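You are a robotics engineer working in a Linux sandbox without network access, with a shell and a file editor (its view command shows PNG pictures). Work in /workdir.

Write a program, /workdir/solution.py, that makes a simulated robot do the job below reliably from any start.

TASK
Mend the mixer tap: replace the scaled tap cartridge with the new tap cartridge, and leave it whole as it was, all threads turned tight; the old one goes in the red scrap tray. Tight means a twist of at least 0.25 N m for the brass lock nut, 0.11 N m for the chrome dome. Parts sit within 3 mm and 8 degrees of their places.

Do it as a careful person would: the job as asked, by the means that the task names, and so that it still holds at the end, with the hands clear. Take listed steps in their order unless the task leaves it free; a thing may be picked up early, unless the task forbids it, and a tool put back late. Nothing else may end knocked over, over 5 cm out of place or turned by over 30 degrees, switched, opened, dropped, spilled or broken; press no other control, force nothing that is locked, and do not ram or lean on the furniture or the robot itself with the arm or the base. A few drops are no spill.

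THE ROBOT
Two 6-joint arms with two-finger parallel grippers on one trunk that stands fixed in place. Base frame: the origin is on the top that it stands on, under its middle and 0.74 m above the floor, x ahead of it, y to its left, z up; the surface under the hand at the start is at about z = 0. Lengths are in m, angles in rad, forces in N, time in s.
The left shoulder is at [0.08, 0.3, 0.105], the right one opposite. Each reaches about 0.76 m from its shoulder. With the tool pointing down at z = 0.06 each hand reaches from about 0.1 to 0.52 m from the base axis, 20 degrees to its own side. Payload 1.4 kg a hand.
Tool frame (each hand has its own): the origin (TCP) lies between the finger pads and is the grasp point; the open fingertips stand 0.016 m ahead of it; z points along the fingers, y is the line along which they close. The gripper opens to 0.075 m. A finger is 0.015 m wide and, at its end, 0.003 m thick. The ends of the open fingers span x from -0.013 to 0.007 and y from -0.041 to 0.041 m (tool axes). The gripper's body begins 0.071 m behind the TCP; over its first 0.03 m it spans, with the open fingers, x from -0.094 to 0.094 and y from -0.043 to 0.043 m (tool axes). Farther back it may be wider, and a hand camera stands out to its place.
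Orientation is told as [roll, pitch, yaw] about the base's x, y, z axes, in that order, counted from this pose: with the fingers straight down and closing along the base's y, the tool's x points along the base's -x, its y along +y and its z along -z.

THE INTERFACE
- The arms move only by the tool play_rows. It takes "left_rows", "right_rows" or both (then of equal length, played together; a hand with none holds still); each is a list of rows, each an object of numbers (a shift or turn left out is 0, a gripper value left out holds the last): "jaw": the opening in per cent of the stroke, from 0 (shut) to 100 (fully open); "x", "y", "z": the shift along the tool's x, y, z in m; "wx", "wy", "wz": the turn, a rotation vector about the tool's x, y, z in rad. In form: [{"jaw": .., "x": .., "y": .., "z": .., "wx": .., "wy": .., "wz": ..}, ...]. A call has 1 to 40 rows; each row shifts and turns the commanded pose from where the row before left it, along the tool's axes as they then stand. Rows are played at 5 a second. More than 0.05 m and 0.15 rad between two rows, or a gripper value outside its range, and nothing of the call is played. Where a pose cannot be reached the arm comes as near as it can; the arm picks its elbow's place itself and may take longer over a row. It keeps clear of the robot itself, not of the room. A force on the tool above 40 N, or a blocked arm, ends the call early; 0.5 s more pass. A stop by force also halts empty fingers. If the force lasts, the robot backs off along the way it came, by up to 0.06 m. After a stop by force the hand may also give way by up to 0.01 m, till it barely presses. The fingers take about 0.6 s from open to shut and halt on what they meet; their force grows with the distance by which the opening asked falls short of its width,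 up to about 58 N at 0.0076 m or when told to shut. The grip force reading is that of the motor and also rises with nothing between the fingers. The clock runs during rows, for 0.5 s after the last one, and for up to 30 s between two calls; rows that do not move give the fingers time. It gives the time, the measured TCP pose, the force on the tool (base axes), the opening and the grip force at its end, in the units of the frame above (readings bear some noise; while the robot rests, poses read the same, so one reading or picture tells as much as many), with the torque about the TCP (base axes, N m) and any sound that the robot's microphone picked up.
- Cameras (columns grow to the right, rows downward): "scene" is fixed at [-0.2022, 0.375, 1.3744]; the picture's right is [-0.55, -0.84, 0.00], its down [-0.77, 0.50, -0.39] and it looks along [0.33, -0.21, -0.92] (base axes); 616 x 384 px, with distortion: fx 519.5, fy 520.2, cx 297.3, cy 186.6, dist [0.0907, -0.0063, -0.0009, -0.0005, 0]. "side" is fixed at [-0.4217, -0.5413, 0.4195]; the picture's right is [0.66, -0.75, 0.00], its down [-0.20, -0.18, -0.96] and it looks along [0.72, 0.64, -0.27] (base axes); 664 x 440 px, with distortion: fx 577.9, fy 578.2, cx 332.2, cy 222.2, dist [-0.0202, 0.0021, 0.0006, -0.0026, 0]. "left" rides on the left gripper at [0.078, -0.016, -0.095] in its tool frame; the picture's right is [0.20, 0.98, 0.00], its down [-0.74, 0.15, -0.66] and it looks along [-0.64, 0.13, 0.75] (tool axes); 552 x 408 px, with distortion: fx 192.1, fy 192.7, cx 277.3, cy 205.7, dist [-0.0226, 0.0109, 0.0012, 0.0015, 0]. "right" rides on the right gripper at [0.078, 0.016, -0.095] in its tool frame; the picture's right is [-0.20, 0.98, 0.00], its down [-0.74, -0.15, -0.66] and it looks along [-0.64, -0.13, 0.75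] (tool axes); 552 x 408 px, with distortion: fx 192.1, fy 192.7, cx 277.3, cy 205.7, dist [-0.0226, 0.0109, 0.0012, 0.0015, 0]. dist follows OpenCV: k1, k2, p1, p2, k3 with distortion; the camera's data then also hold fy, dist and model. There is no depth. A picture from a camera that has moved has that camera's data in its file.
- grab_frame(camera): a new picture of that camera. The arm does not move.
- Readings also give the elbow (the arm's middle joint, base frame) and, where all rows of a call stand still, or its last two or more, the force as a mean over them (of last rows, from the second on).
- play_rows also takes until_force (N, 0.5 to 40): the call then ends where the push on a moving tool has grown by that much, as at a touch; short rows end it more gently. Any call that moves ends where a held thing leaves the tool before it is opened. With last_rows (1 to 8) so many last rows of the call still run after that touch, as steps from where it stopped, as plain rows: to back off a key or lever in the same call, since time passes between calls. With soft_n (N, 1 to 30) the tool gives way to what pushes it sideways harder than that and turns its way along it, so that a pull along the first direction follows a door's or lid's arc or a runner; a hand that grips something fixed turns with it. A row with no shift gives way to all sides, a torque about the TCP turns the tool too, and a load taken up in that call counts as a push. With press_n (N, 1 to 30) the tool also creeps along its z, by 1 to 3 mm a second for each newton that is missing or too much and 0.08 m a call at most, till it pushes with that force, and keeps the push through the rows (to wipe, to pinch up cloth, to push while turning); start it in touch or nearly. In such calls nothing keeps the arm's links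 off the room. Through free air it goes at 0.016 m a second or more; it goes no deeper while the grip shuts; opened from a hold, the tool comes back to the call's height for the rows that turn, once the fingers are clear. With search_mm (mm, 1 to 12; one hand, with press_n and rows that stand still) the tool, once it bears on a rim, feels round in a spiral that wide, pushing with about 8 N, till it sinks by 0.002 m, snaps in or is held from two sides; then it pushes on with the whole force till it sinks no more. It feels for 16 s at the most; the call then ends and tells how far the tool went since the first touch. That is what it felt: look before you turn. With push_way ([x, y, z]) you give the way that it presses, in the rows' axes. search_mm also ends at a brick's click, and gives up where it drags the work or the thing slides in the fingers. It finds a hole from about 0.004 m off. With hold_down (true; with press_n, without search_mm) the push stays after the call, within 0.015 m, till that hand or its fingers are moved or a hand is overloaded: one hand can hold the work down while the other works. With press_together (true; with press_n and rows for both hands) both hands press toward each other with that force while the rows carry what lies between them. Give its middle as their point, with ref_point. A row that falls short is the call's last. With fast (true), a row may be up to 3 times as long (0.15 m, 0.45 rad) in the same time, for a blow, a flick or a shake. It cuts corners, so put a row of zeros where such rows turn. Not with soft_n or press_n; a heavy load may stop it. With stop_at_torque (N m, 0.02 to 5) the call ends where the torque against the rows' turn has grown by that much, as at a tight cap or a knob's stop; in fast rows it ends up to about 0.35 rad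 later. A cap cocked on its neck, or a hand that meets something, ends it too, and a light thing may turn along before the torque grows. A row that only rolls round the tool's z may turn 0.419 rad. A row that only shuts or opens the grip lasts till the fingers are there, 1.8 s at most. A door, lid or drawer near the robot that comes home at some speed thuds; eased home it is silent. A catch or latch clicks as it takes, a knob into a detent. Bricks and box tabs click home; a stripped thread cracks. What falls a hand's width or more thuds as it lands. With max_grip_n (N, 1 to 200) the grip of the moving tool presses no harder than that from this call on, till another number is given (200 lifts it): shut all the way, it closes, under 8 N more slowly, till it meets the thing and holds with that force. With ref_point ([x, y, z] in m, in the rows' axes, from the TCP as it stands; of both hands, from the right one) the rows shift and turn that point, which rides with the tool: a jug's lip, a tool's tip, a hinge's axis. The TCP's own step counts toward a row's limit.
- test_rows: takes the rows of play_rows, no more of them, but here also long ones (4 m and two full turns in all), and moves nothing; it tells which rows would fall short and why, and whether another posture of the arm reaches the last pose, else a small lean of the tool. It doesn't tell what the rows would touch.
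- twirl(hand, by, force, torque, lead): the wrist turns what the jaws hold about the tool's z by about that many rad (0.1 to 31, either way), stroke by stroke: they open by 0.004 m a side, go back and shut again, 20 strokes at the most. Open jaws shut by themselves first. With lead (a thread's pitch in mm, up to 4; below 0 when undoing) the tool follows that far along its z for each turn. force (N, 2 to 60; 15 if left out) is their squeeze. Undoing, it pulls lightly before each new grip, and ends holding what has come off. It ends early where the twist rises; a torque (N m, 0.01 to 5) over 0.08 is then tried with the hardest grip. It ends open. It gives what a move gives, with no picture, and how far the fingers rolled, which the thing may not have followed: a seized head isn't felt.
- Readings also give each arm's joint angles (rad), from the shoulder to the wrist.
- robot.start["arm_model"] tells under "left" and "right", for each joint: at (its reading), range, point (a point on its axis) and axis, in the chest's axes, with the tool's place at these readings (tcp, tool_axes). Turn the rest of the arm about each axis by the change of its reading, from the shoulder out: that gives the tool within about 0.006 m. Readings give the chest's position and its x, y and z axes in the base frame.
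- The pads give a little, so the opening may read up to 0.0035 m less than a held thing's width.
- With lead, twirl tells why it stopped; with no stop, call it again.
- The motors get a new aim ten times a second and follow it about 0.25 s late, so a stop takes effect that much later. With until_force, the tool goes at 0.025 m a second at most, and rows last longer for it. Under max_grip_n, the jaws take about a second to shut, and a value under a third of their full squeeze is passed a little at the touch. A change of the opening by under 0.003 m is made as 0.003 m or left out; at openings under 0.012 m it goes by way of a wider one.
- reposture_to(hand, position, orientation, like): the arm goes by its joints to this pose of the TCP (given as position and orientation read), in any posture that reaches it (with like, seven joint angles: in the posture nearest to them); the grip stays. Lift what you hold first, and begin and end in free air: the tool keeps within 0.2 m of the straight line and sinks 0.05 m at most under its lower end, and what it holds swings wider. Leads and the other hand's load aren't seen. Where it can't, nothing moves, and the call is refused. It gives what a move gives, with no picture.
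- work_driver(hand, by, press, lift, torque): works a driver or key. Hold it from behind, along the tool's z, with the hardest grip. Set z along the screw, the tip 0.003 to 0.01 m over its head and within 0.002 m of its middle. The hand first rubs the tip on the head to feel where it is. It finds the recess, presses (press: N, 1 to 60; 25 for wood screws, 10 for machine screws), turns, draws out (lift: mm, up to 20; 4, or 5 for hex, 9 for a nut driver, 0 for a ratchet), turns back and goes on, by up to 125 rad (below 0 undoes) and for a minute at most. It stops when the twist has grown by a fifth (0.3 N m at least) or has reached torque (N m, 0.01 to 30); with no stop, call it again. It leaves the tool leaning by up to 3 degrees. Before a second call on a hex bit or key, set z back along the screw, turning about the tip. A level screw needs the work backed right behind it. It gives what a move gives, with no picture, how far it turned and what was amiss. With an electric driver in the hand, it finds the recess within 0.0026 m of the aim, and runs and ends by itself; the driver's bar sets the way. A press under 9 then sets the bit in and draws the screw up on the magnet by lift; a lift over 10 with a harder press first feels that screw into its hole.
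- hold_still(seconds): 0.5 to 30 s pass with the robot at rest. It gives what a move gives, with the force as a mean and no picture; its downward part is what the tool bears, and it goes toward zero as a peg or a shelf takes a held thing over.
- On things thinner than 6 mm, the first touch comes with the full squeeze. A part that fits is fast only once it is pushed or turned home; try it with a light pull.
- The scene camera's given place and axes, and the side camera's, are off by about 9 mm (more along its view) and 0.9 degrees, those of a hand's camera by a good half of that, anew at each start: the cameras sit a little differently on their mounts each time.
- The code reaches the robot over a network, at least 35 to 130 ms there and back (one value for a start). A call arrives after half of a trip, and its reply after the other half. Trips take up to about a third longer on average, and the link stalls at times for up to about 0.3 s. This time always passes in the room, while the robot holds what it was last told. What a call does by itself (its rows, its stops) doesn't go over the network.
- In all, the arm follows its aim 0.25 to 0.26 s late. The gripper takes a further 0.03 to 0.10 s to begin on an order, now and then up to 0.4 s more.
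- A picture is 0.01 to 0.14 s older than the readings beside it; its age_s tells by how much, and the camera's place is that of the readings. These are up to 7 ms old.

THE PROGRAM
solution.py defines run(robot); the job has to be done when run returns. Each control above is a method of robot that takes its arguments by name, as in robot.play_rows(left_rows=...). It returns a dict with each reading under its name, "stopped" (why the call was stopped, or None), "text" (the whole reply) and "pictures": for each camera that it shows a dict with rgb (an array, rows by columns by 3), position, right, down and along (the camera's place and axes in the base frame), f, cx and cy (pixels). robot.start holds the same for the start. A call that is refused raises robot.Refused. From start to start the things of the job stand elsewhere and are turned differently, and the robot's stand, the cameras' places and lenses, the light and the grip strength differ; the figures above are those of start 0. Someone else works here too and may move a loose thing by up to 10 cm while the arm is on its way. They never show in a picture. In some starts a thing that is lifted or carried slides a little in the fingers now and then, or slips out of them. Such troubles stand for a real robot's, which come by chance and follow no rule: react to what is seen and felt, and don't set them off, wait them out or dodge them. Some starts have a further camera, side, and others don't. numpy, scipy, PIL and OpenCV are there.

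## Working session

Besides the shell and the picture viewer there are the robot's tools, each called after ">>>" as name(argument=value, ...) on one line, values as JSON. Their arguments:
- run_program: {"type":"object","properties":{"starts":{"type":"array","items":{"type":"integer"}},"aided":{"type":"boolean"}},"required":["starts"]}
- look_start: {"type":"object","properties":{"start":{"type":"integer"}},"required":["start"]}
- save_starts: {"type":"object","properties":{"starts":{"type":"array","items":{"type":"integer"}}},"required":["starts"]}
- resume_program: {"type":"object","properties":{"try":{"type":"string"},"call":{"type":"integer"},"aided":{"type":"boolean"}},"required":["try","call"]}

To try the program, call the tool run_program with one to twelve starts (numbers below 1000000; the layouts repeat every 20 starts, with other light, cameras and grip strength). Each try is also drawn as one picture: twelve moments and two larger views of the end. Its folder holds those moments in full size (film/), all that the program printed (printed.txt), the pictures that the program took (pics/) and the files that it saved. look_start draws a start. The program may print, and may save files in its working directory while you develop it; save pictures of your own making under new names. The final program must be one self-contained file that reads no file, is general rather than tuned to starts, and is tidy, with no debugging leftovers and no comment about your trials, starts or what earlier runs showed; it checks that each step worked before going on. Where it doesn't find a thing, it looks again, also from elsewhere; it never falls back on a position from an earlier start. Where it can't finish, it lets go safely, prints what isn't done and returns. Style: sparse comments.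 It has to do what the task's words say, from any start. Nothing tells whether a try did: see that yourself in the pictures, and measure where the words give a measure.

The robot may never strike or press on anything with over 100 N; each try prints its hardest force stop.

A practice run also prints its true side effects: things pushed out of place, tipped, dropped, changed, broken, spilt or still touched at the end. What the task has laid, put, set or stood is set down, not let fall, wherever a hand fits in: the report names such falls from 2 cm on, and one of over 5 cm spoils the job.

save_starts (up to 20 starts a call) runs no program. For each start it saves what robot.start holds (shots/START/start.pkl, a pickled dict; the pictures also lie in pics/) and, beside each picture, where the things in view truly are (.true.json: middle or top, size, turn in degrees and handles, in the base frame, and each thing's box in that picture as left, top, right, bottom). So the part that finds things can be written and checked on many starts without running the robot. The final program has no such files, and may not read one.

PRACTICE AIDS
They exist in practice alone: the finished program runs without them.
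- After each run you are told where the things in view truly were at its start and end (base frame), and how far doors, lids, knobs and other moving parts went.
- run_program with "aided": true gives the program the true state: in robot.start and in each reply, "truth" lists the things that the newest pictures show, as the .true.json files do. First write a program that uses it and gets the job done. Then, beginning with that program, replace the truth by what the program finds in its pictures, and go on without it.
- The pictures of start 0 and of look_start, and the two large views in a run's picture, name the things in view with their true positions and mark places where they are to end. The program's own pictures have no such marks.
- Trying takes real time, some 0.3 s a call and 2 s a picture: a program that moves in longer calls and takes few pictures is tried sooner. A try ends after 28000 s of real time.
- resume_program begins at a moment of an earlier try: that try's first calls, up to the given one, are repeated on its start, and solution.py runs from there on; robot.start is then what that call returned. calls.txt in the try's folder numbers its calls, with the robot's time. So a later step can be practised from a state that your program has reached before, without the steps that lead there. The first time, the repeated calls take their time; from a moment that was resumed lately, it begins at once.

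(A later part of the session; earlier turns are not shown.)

View /tmp/m2014.png

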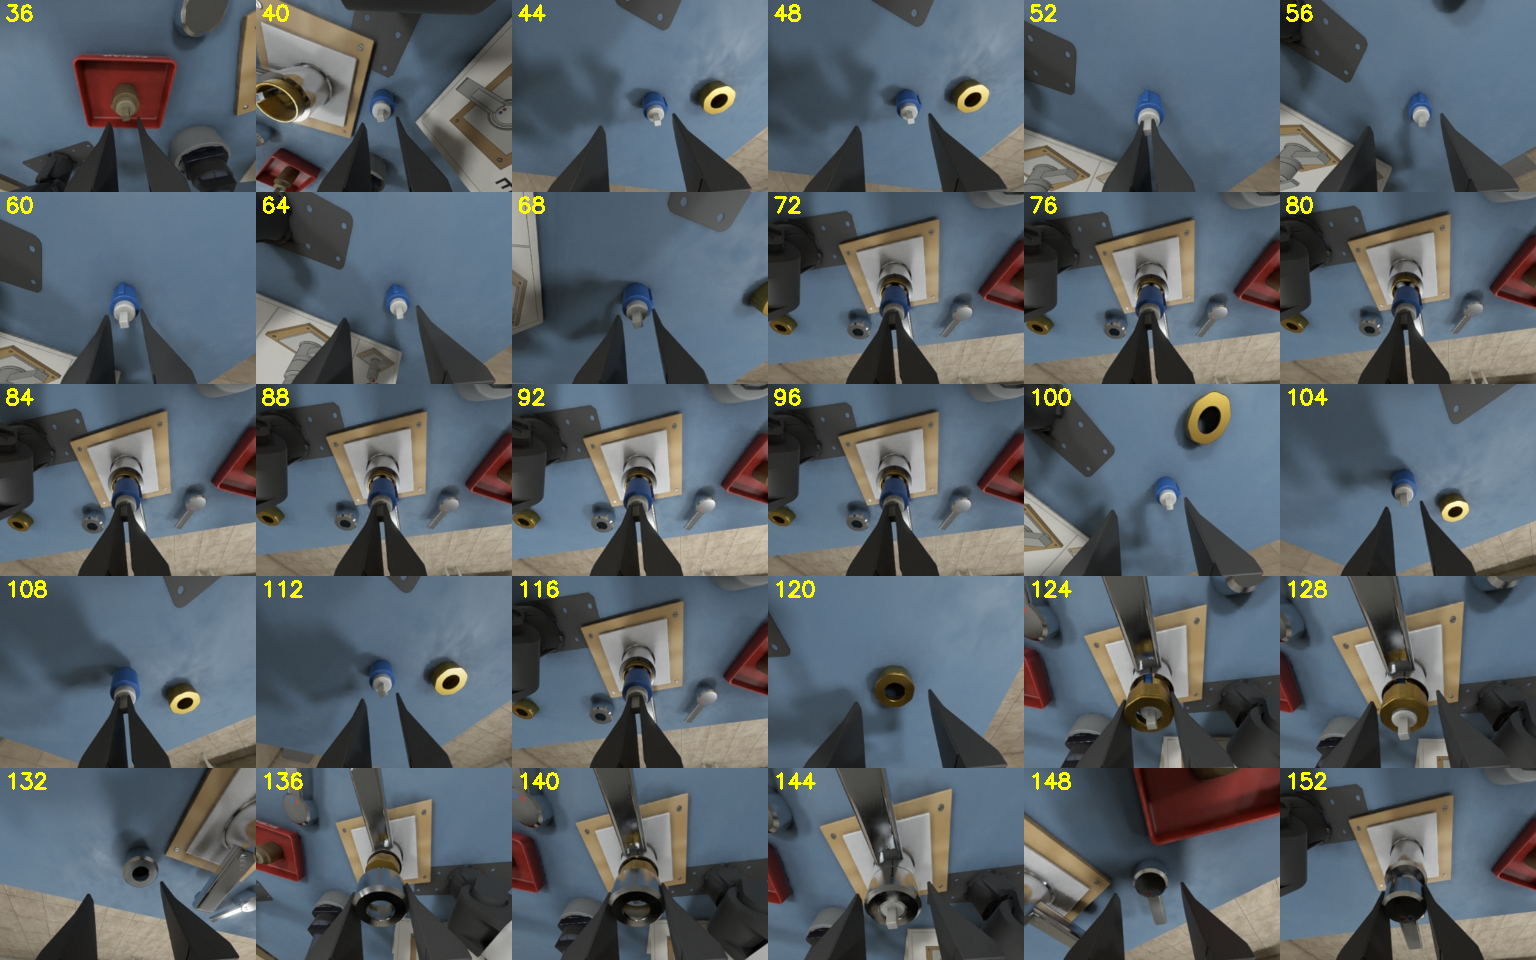

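View /tmp/m2016.png

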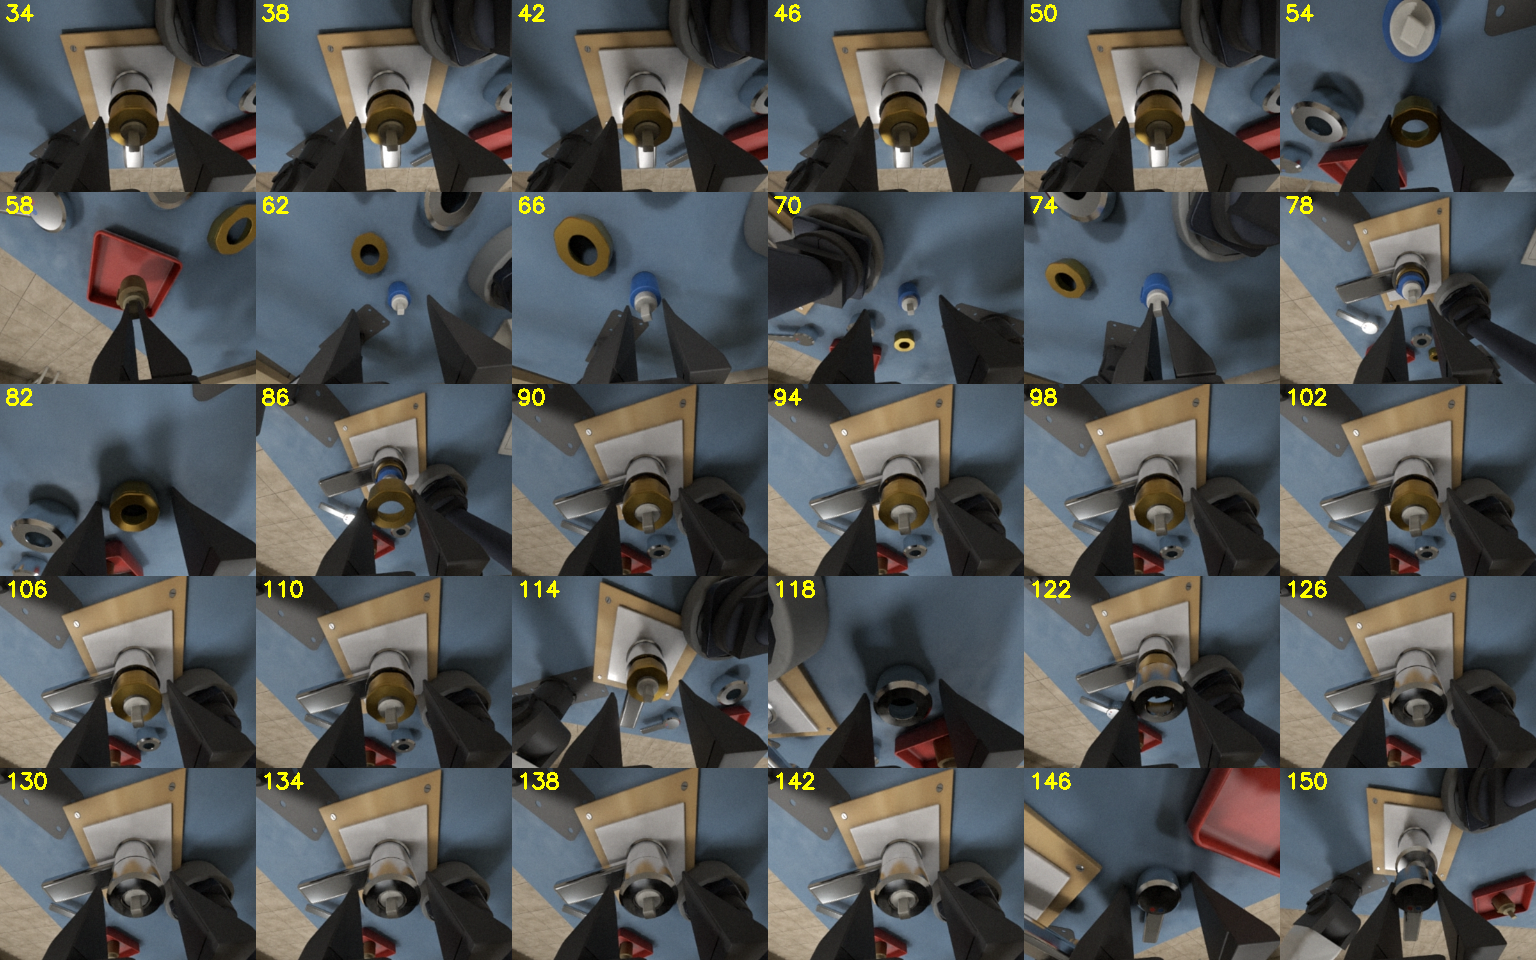

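View /tmp/m2007.png

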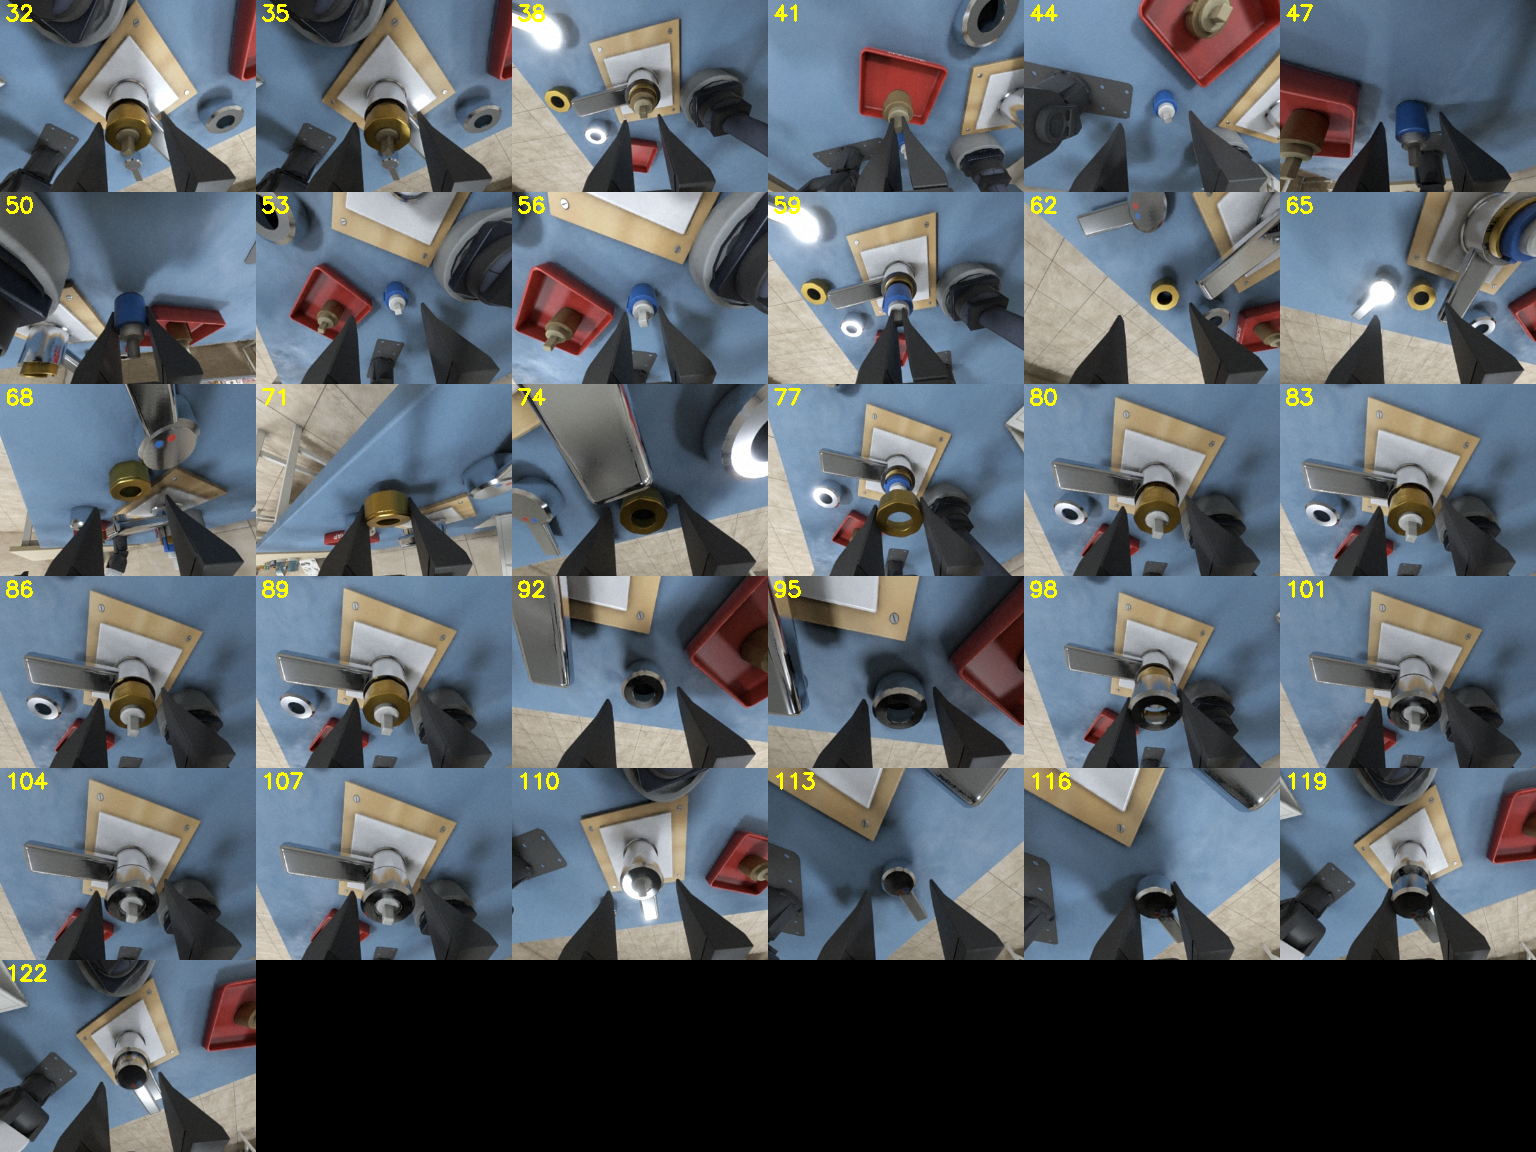

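```bash
cd /workdir && cat > /tmp/mont3.py <<'E'
import glob,cv2,numpy as np
def pics(d):
    return sorted((f for f in glob.glob(f'{d}/pics/*.png') if not f.split('/')[-1].startswith('000')),key=lambda f:int(f.split('/')[-1].split('_')[0]))
fs=pics('/workdir/runs/061_start2014'); ims=[]
for i in (68,69,70,72,113,114,115,116):
    im=cv2.resize(cv2.imread(fs[i-1])[110:230,210:330],(360,360),interpolation=cv2.INTER_CUBIC); im=np.uint8(255*(im/255.)**0.6); cv2.putText(im,str(i),(5,20),0,0.7,(0,255,255),2); ims.append(im)
cv2.imwrite('/tmp/z2014.png',np.vstack([np.hstack(ims[:4]),np.hstack(ims[4:])]))
ds=[d for d in sorted(glob.glob('/workdir/runs/06[01]_*')) if d[-4:] not in('2007','2014','2016')]
for k in range(0,len(ds),5):
    rows=[]
    for d in ds[k:k+5]:
        fs=pics(d); ims=[]
        for i in np.linspace(3,len(fs)-1,36).astype(int):
            im=cv2.resize(cv2.imread(fs[i])[20:260,116:436],(128,96),interpolation=cv2.INTER_AREA); ims.append(im)
        cv2.putText(ims[0],d[-4:],(3,18),0,0.65,(0,255,255),2)
        rows+=[np.hstack(ims[j:j+12]) for j in (0,12,24)]+[np.full((5,1536,3),255,np.uint8)]
    cv2.imwrite(f'/tmp/all{k//5}.png',np.vstack(rows))
E
python /tmp/mont3.py; grep -nE "open\(['\"]|pickle|truth|imwrite|imread|np\.(save|load)|#|print\(|import (os|sys|json|time)" solution.py; python -m py_compile solution.py && echo compiles
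```

```text
1900:        print(f"Stopped because {trouble}. Not done: {'; '.join(name for name, _ in STEPS[done:])}.")
compiles
```

View /tmp/z2014.png

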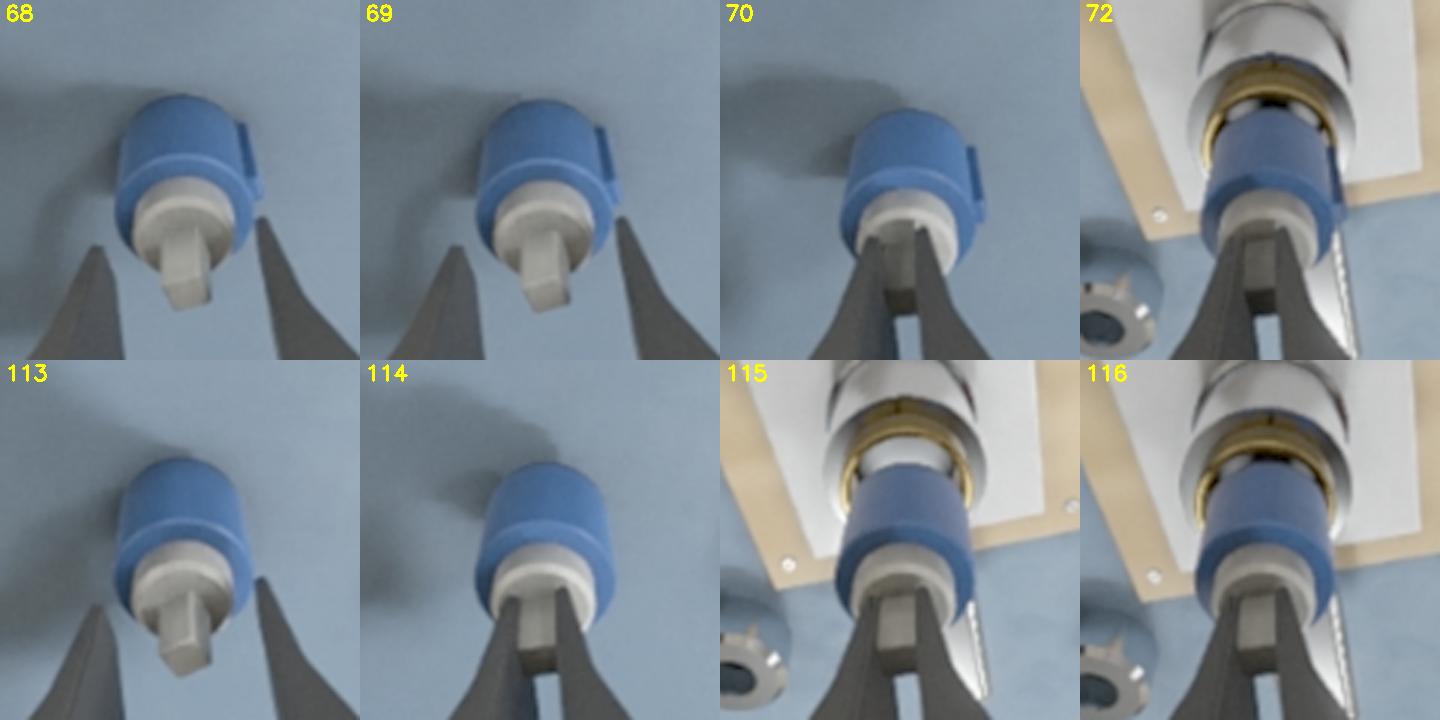

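View /tmp/all0.png

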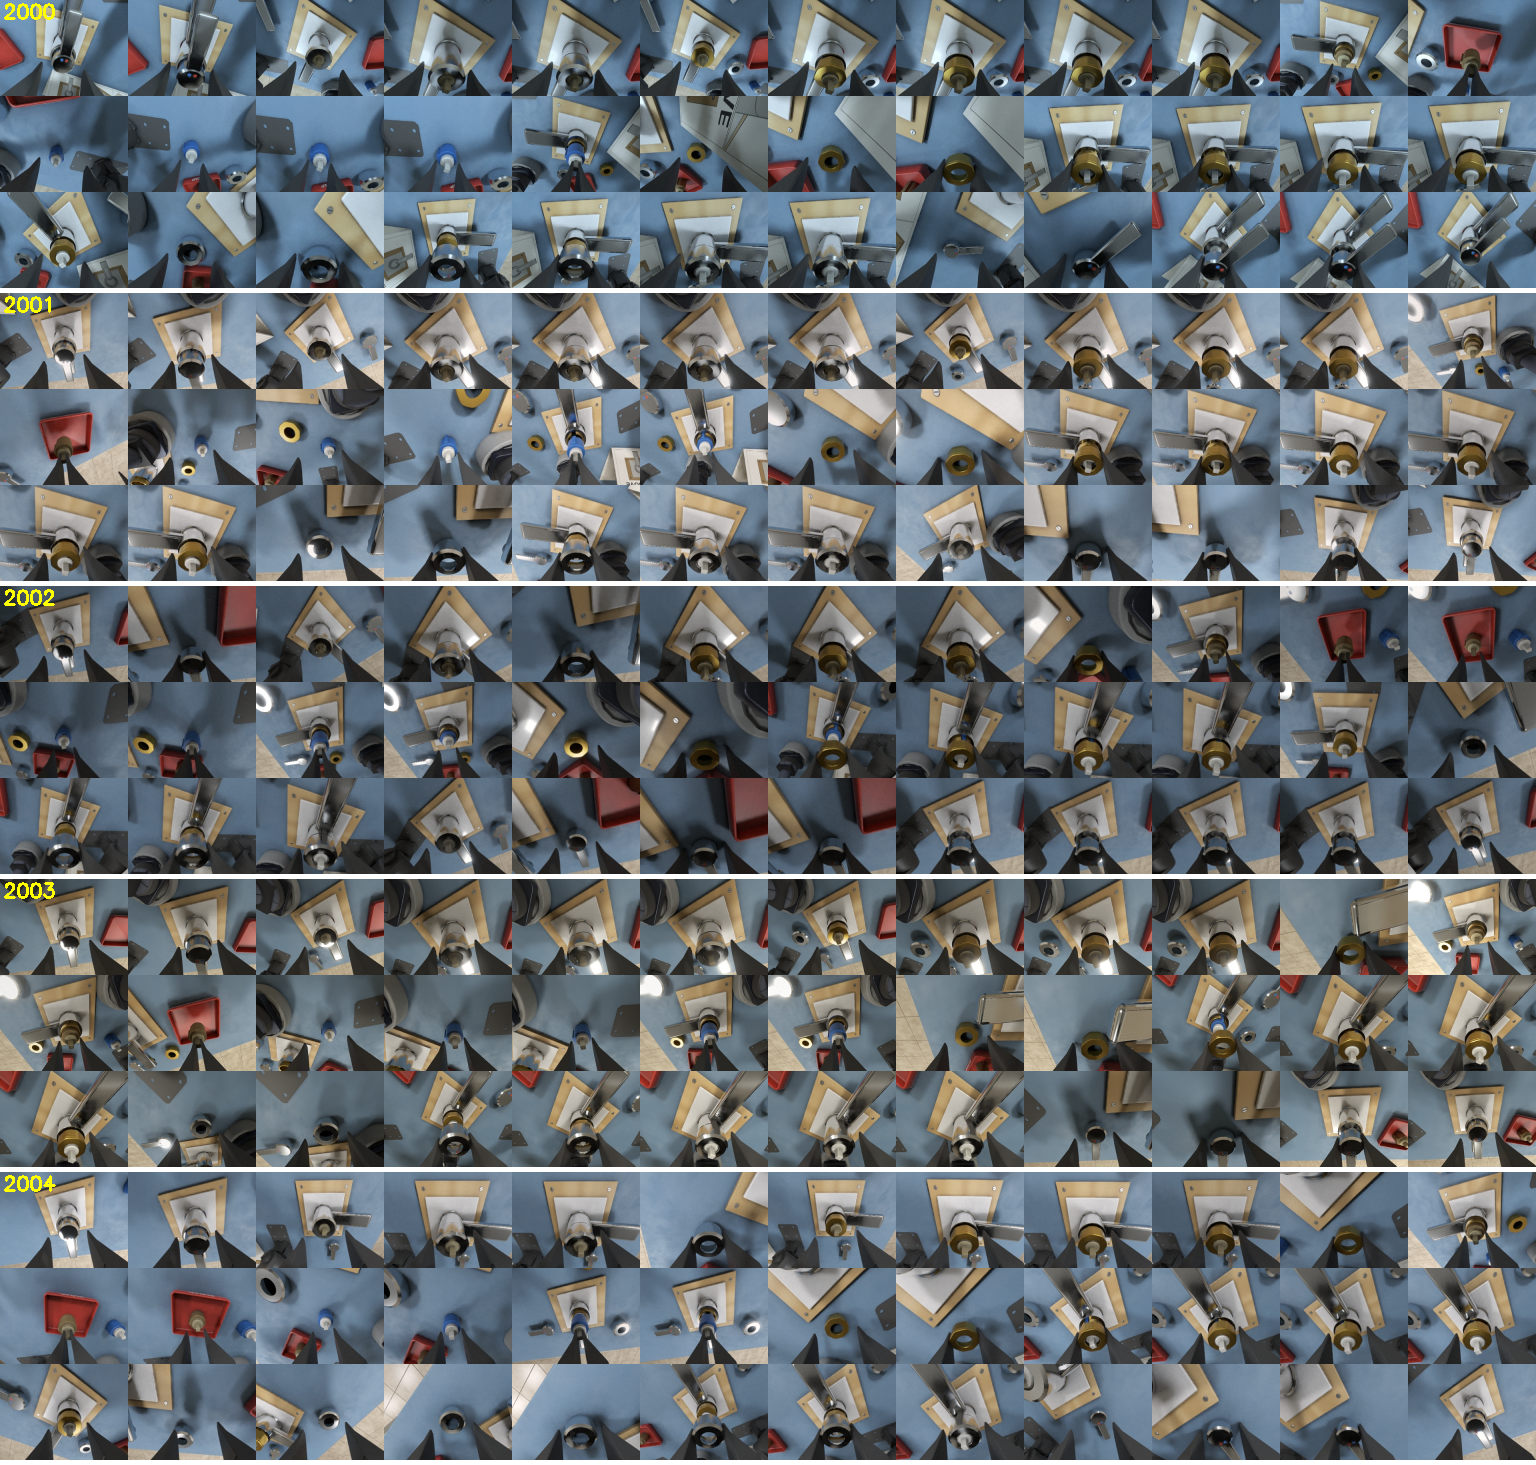

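View /tmp/all1.png

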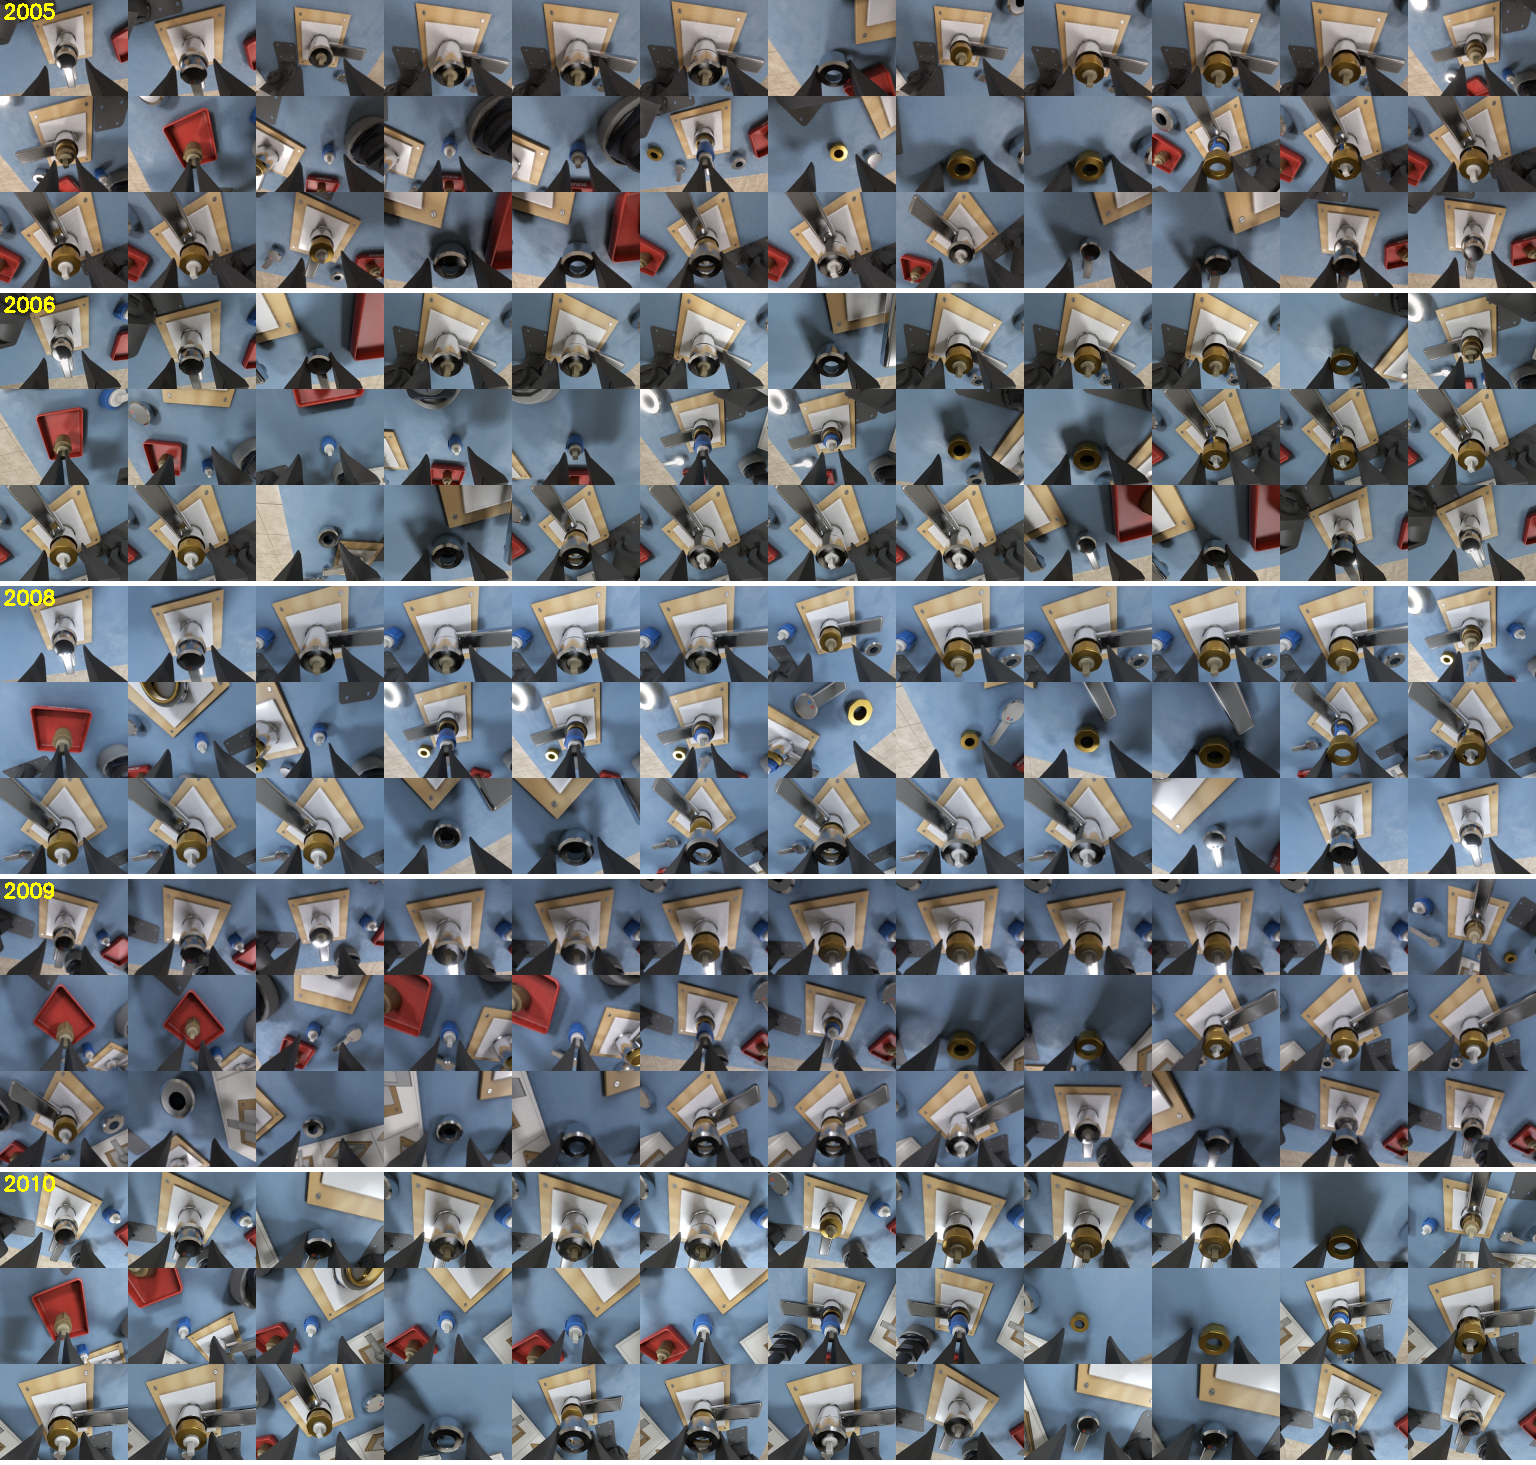

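View /tmp/all2.png

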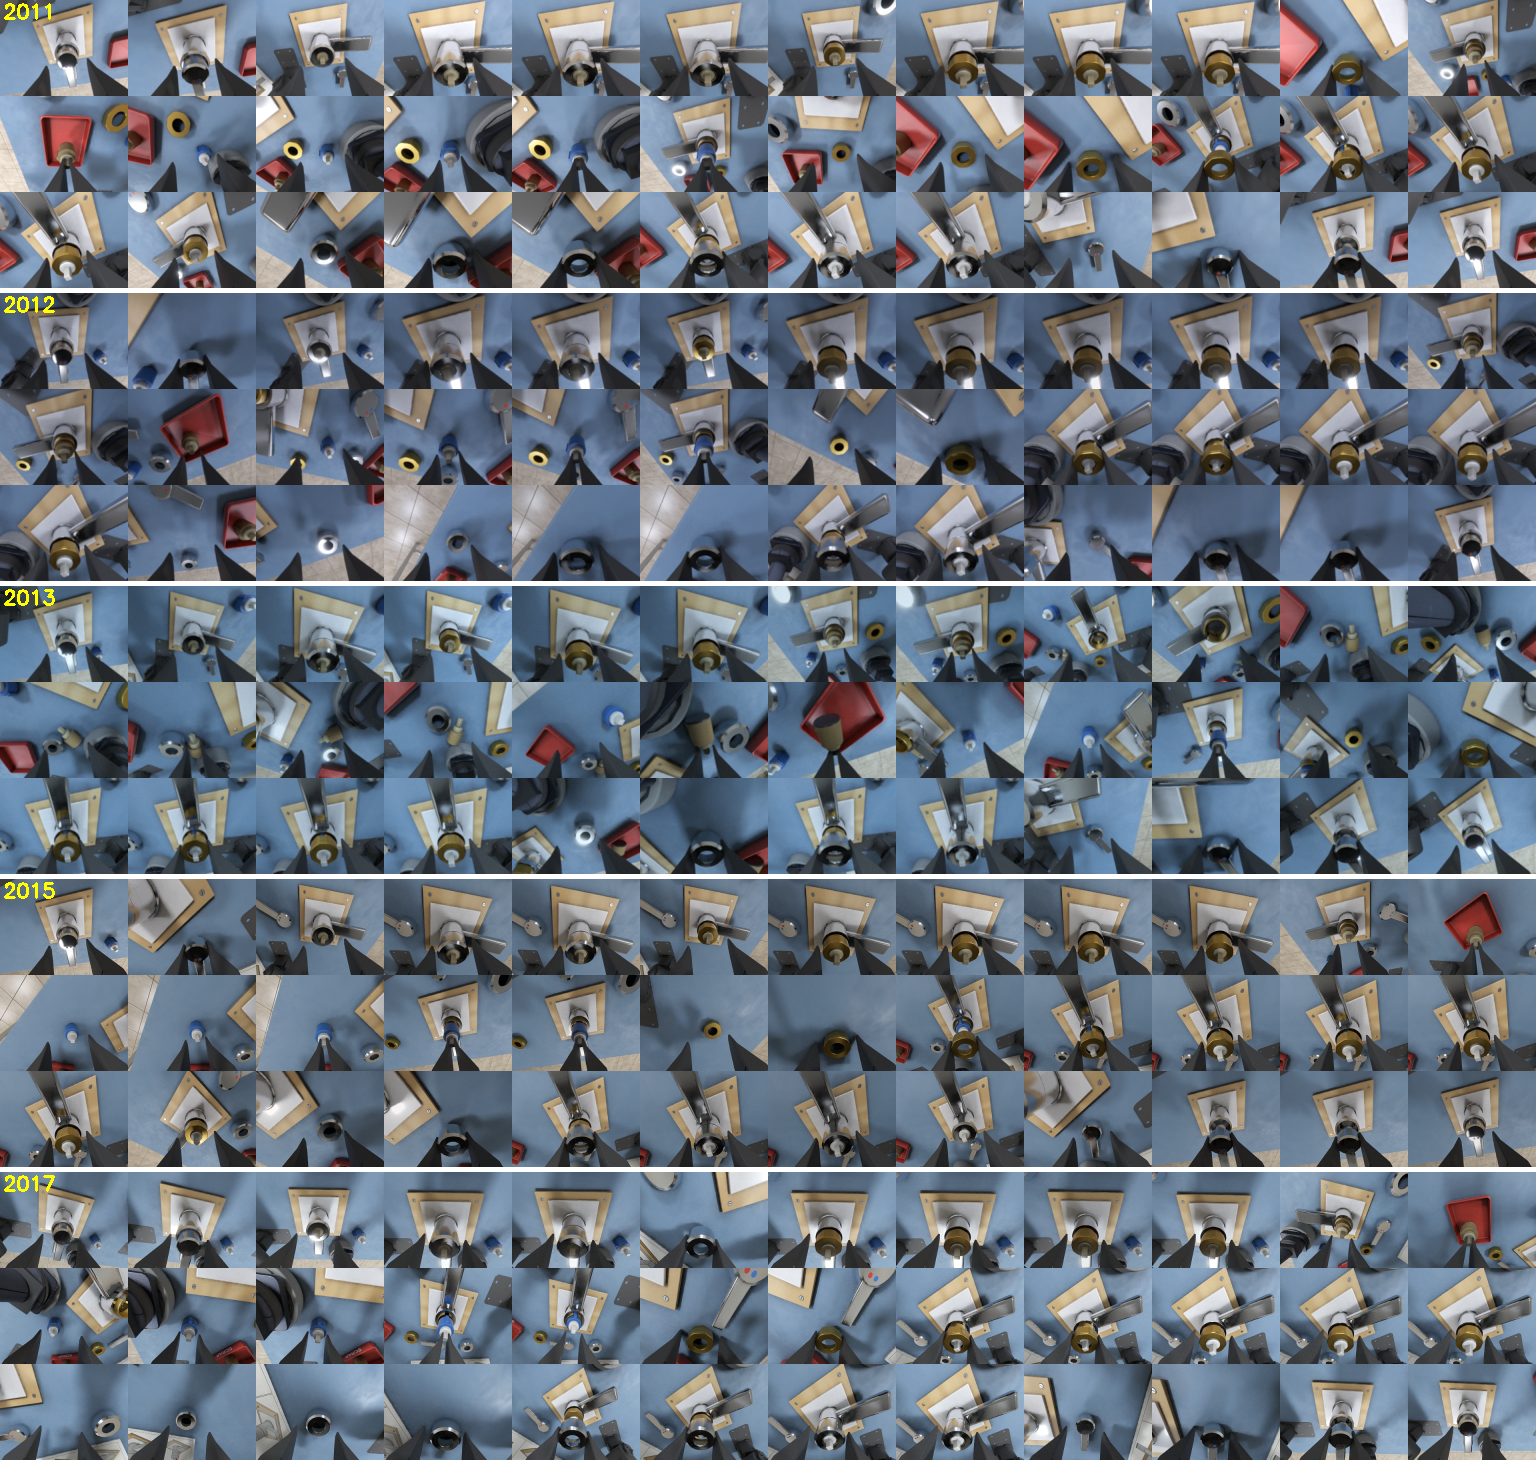

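View /tmp/all3.png

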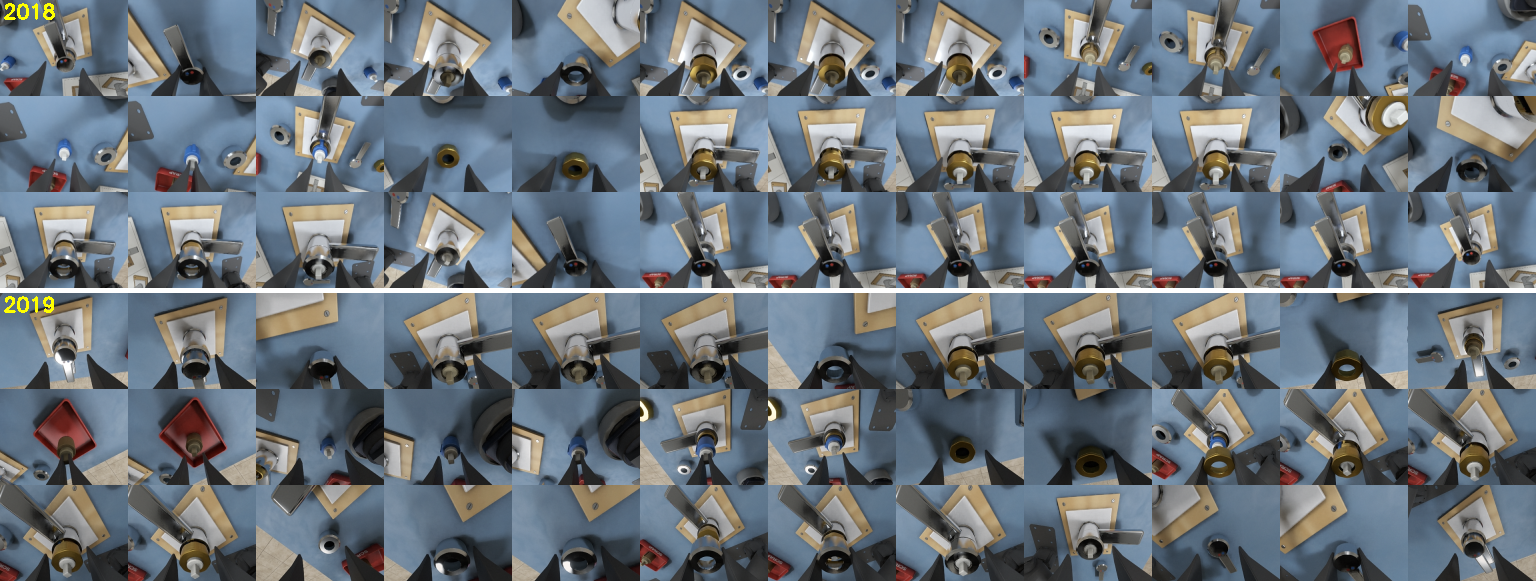

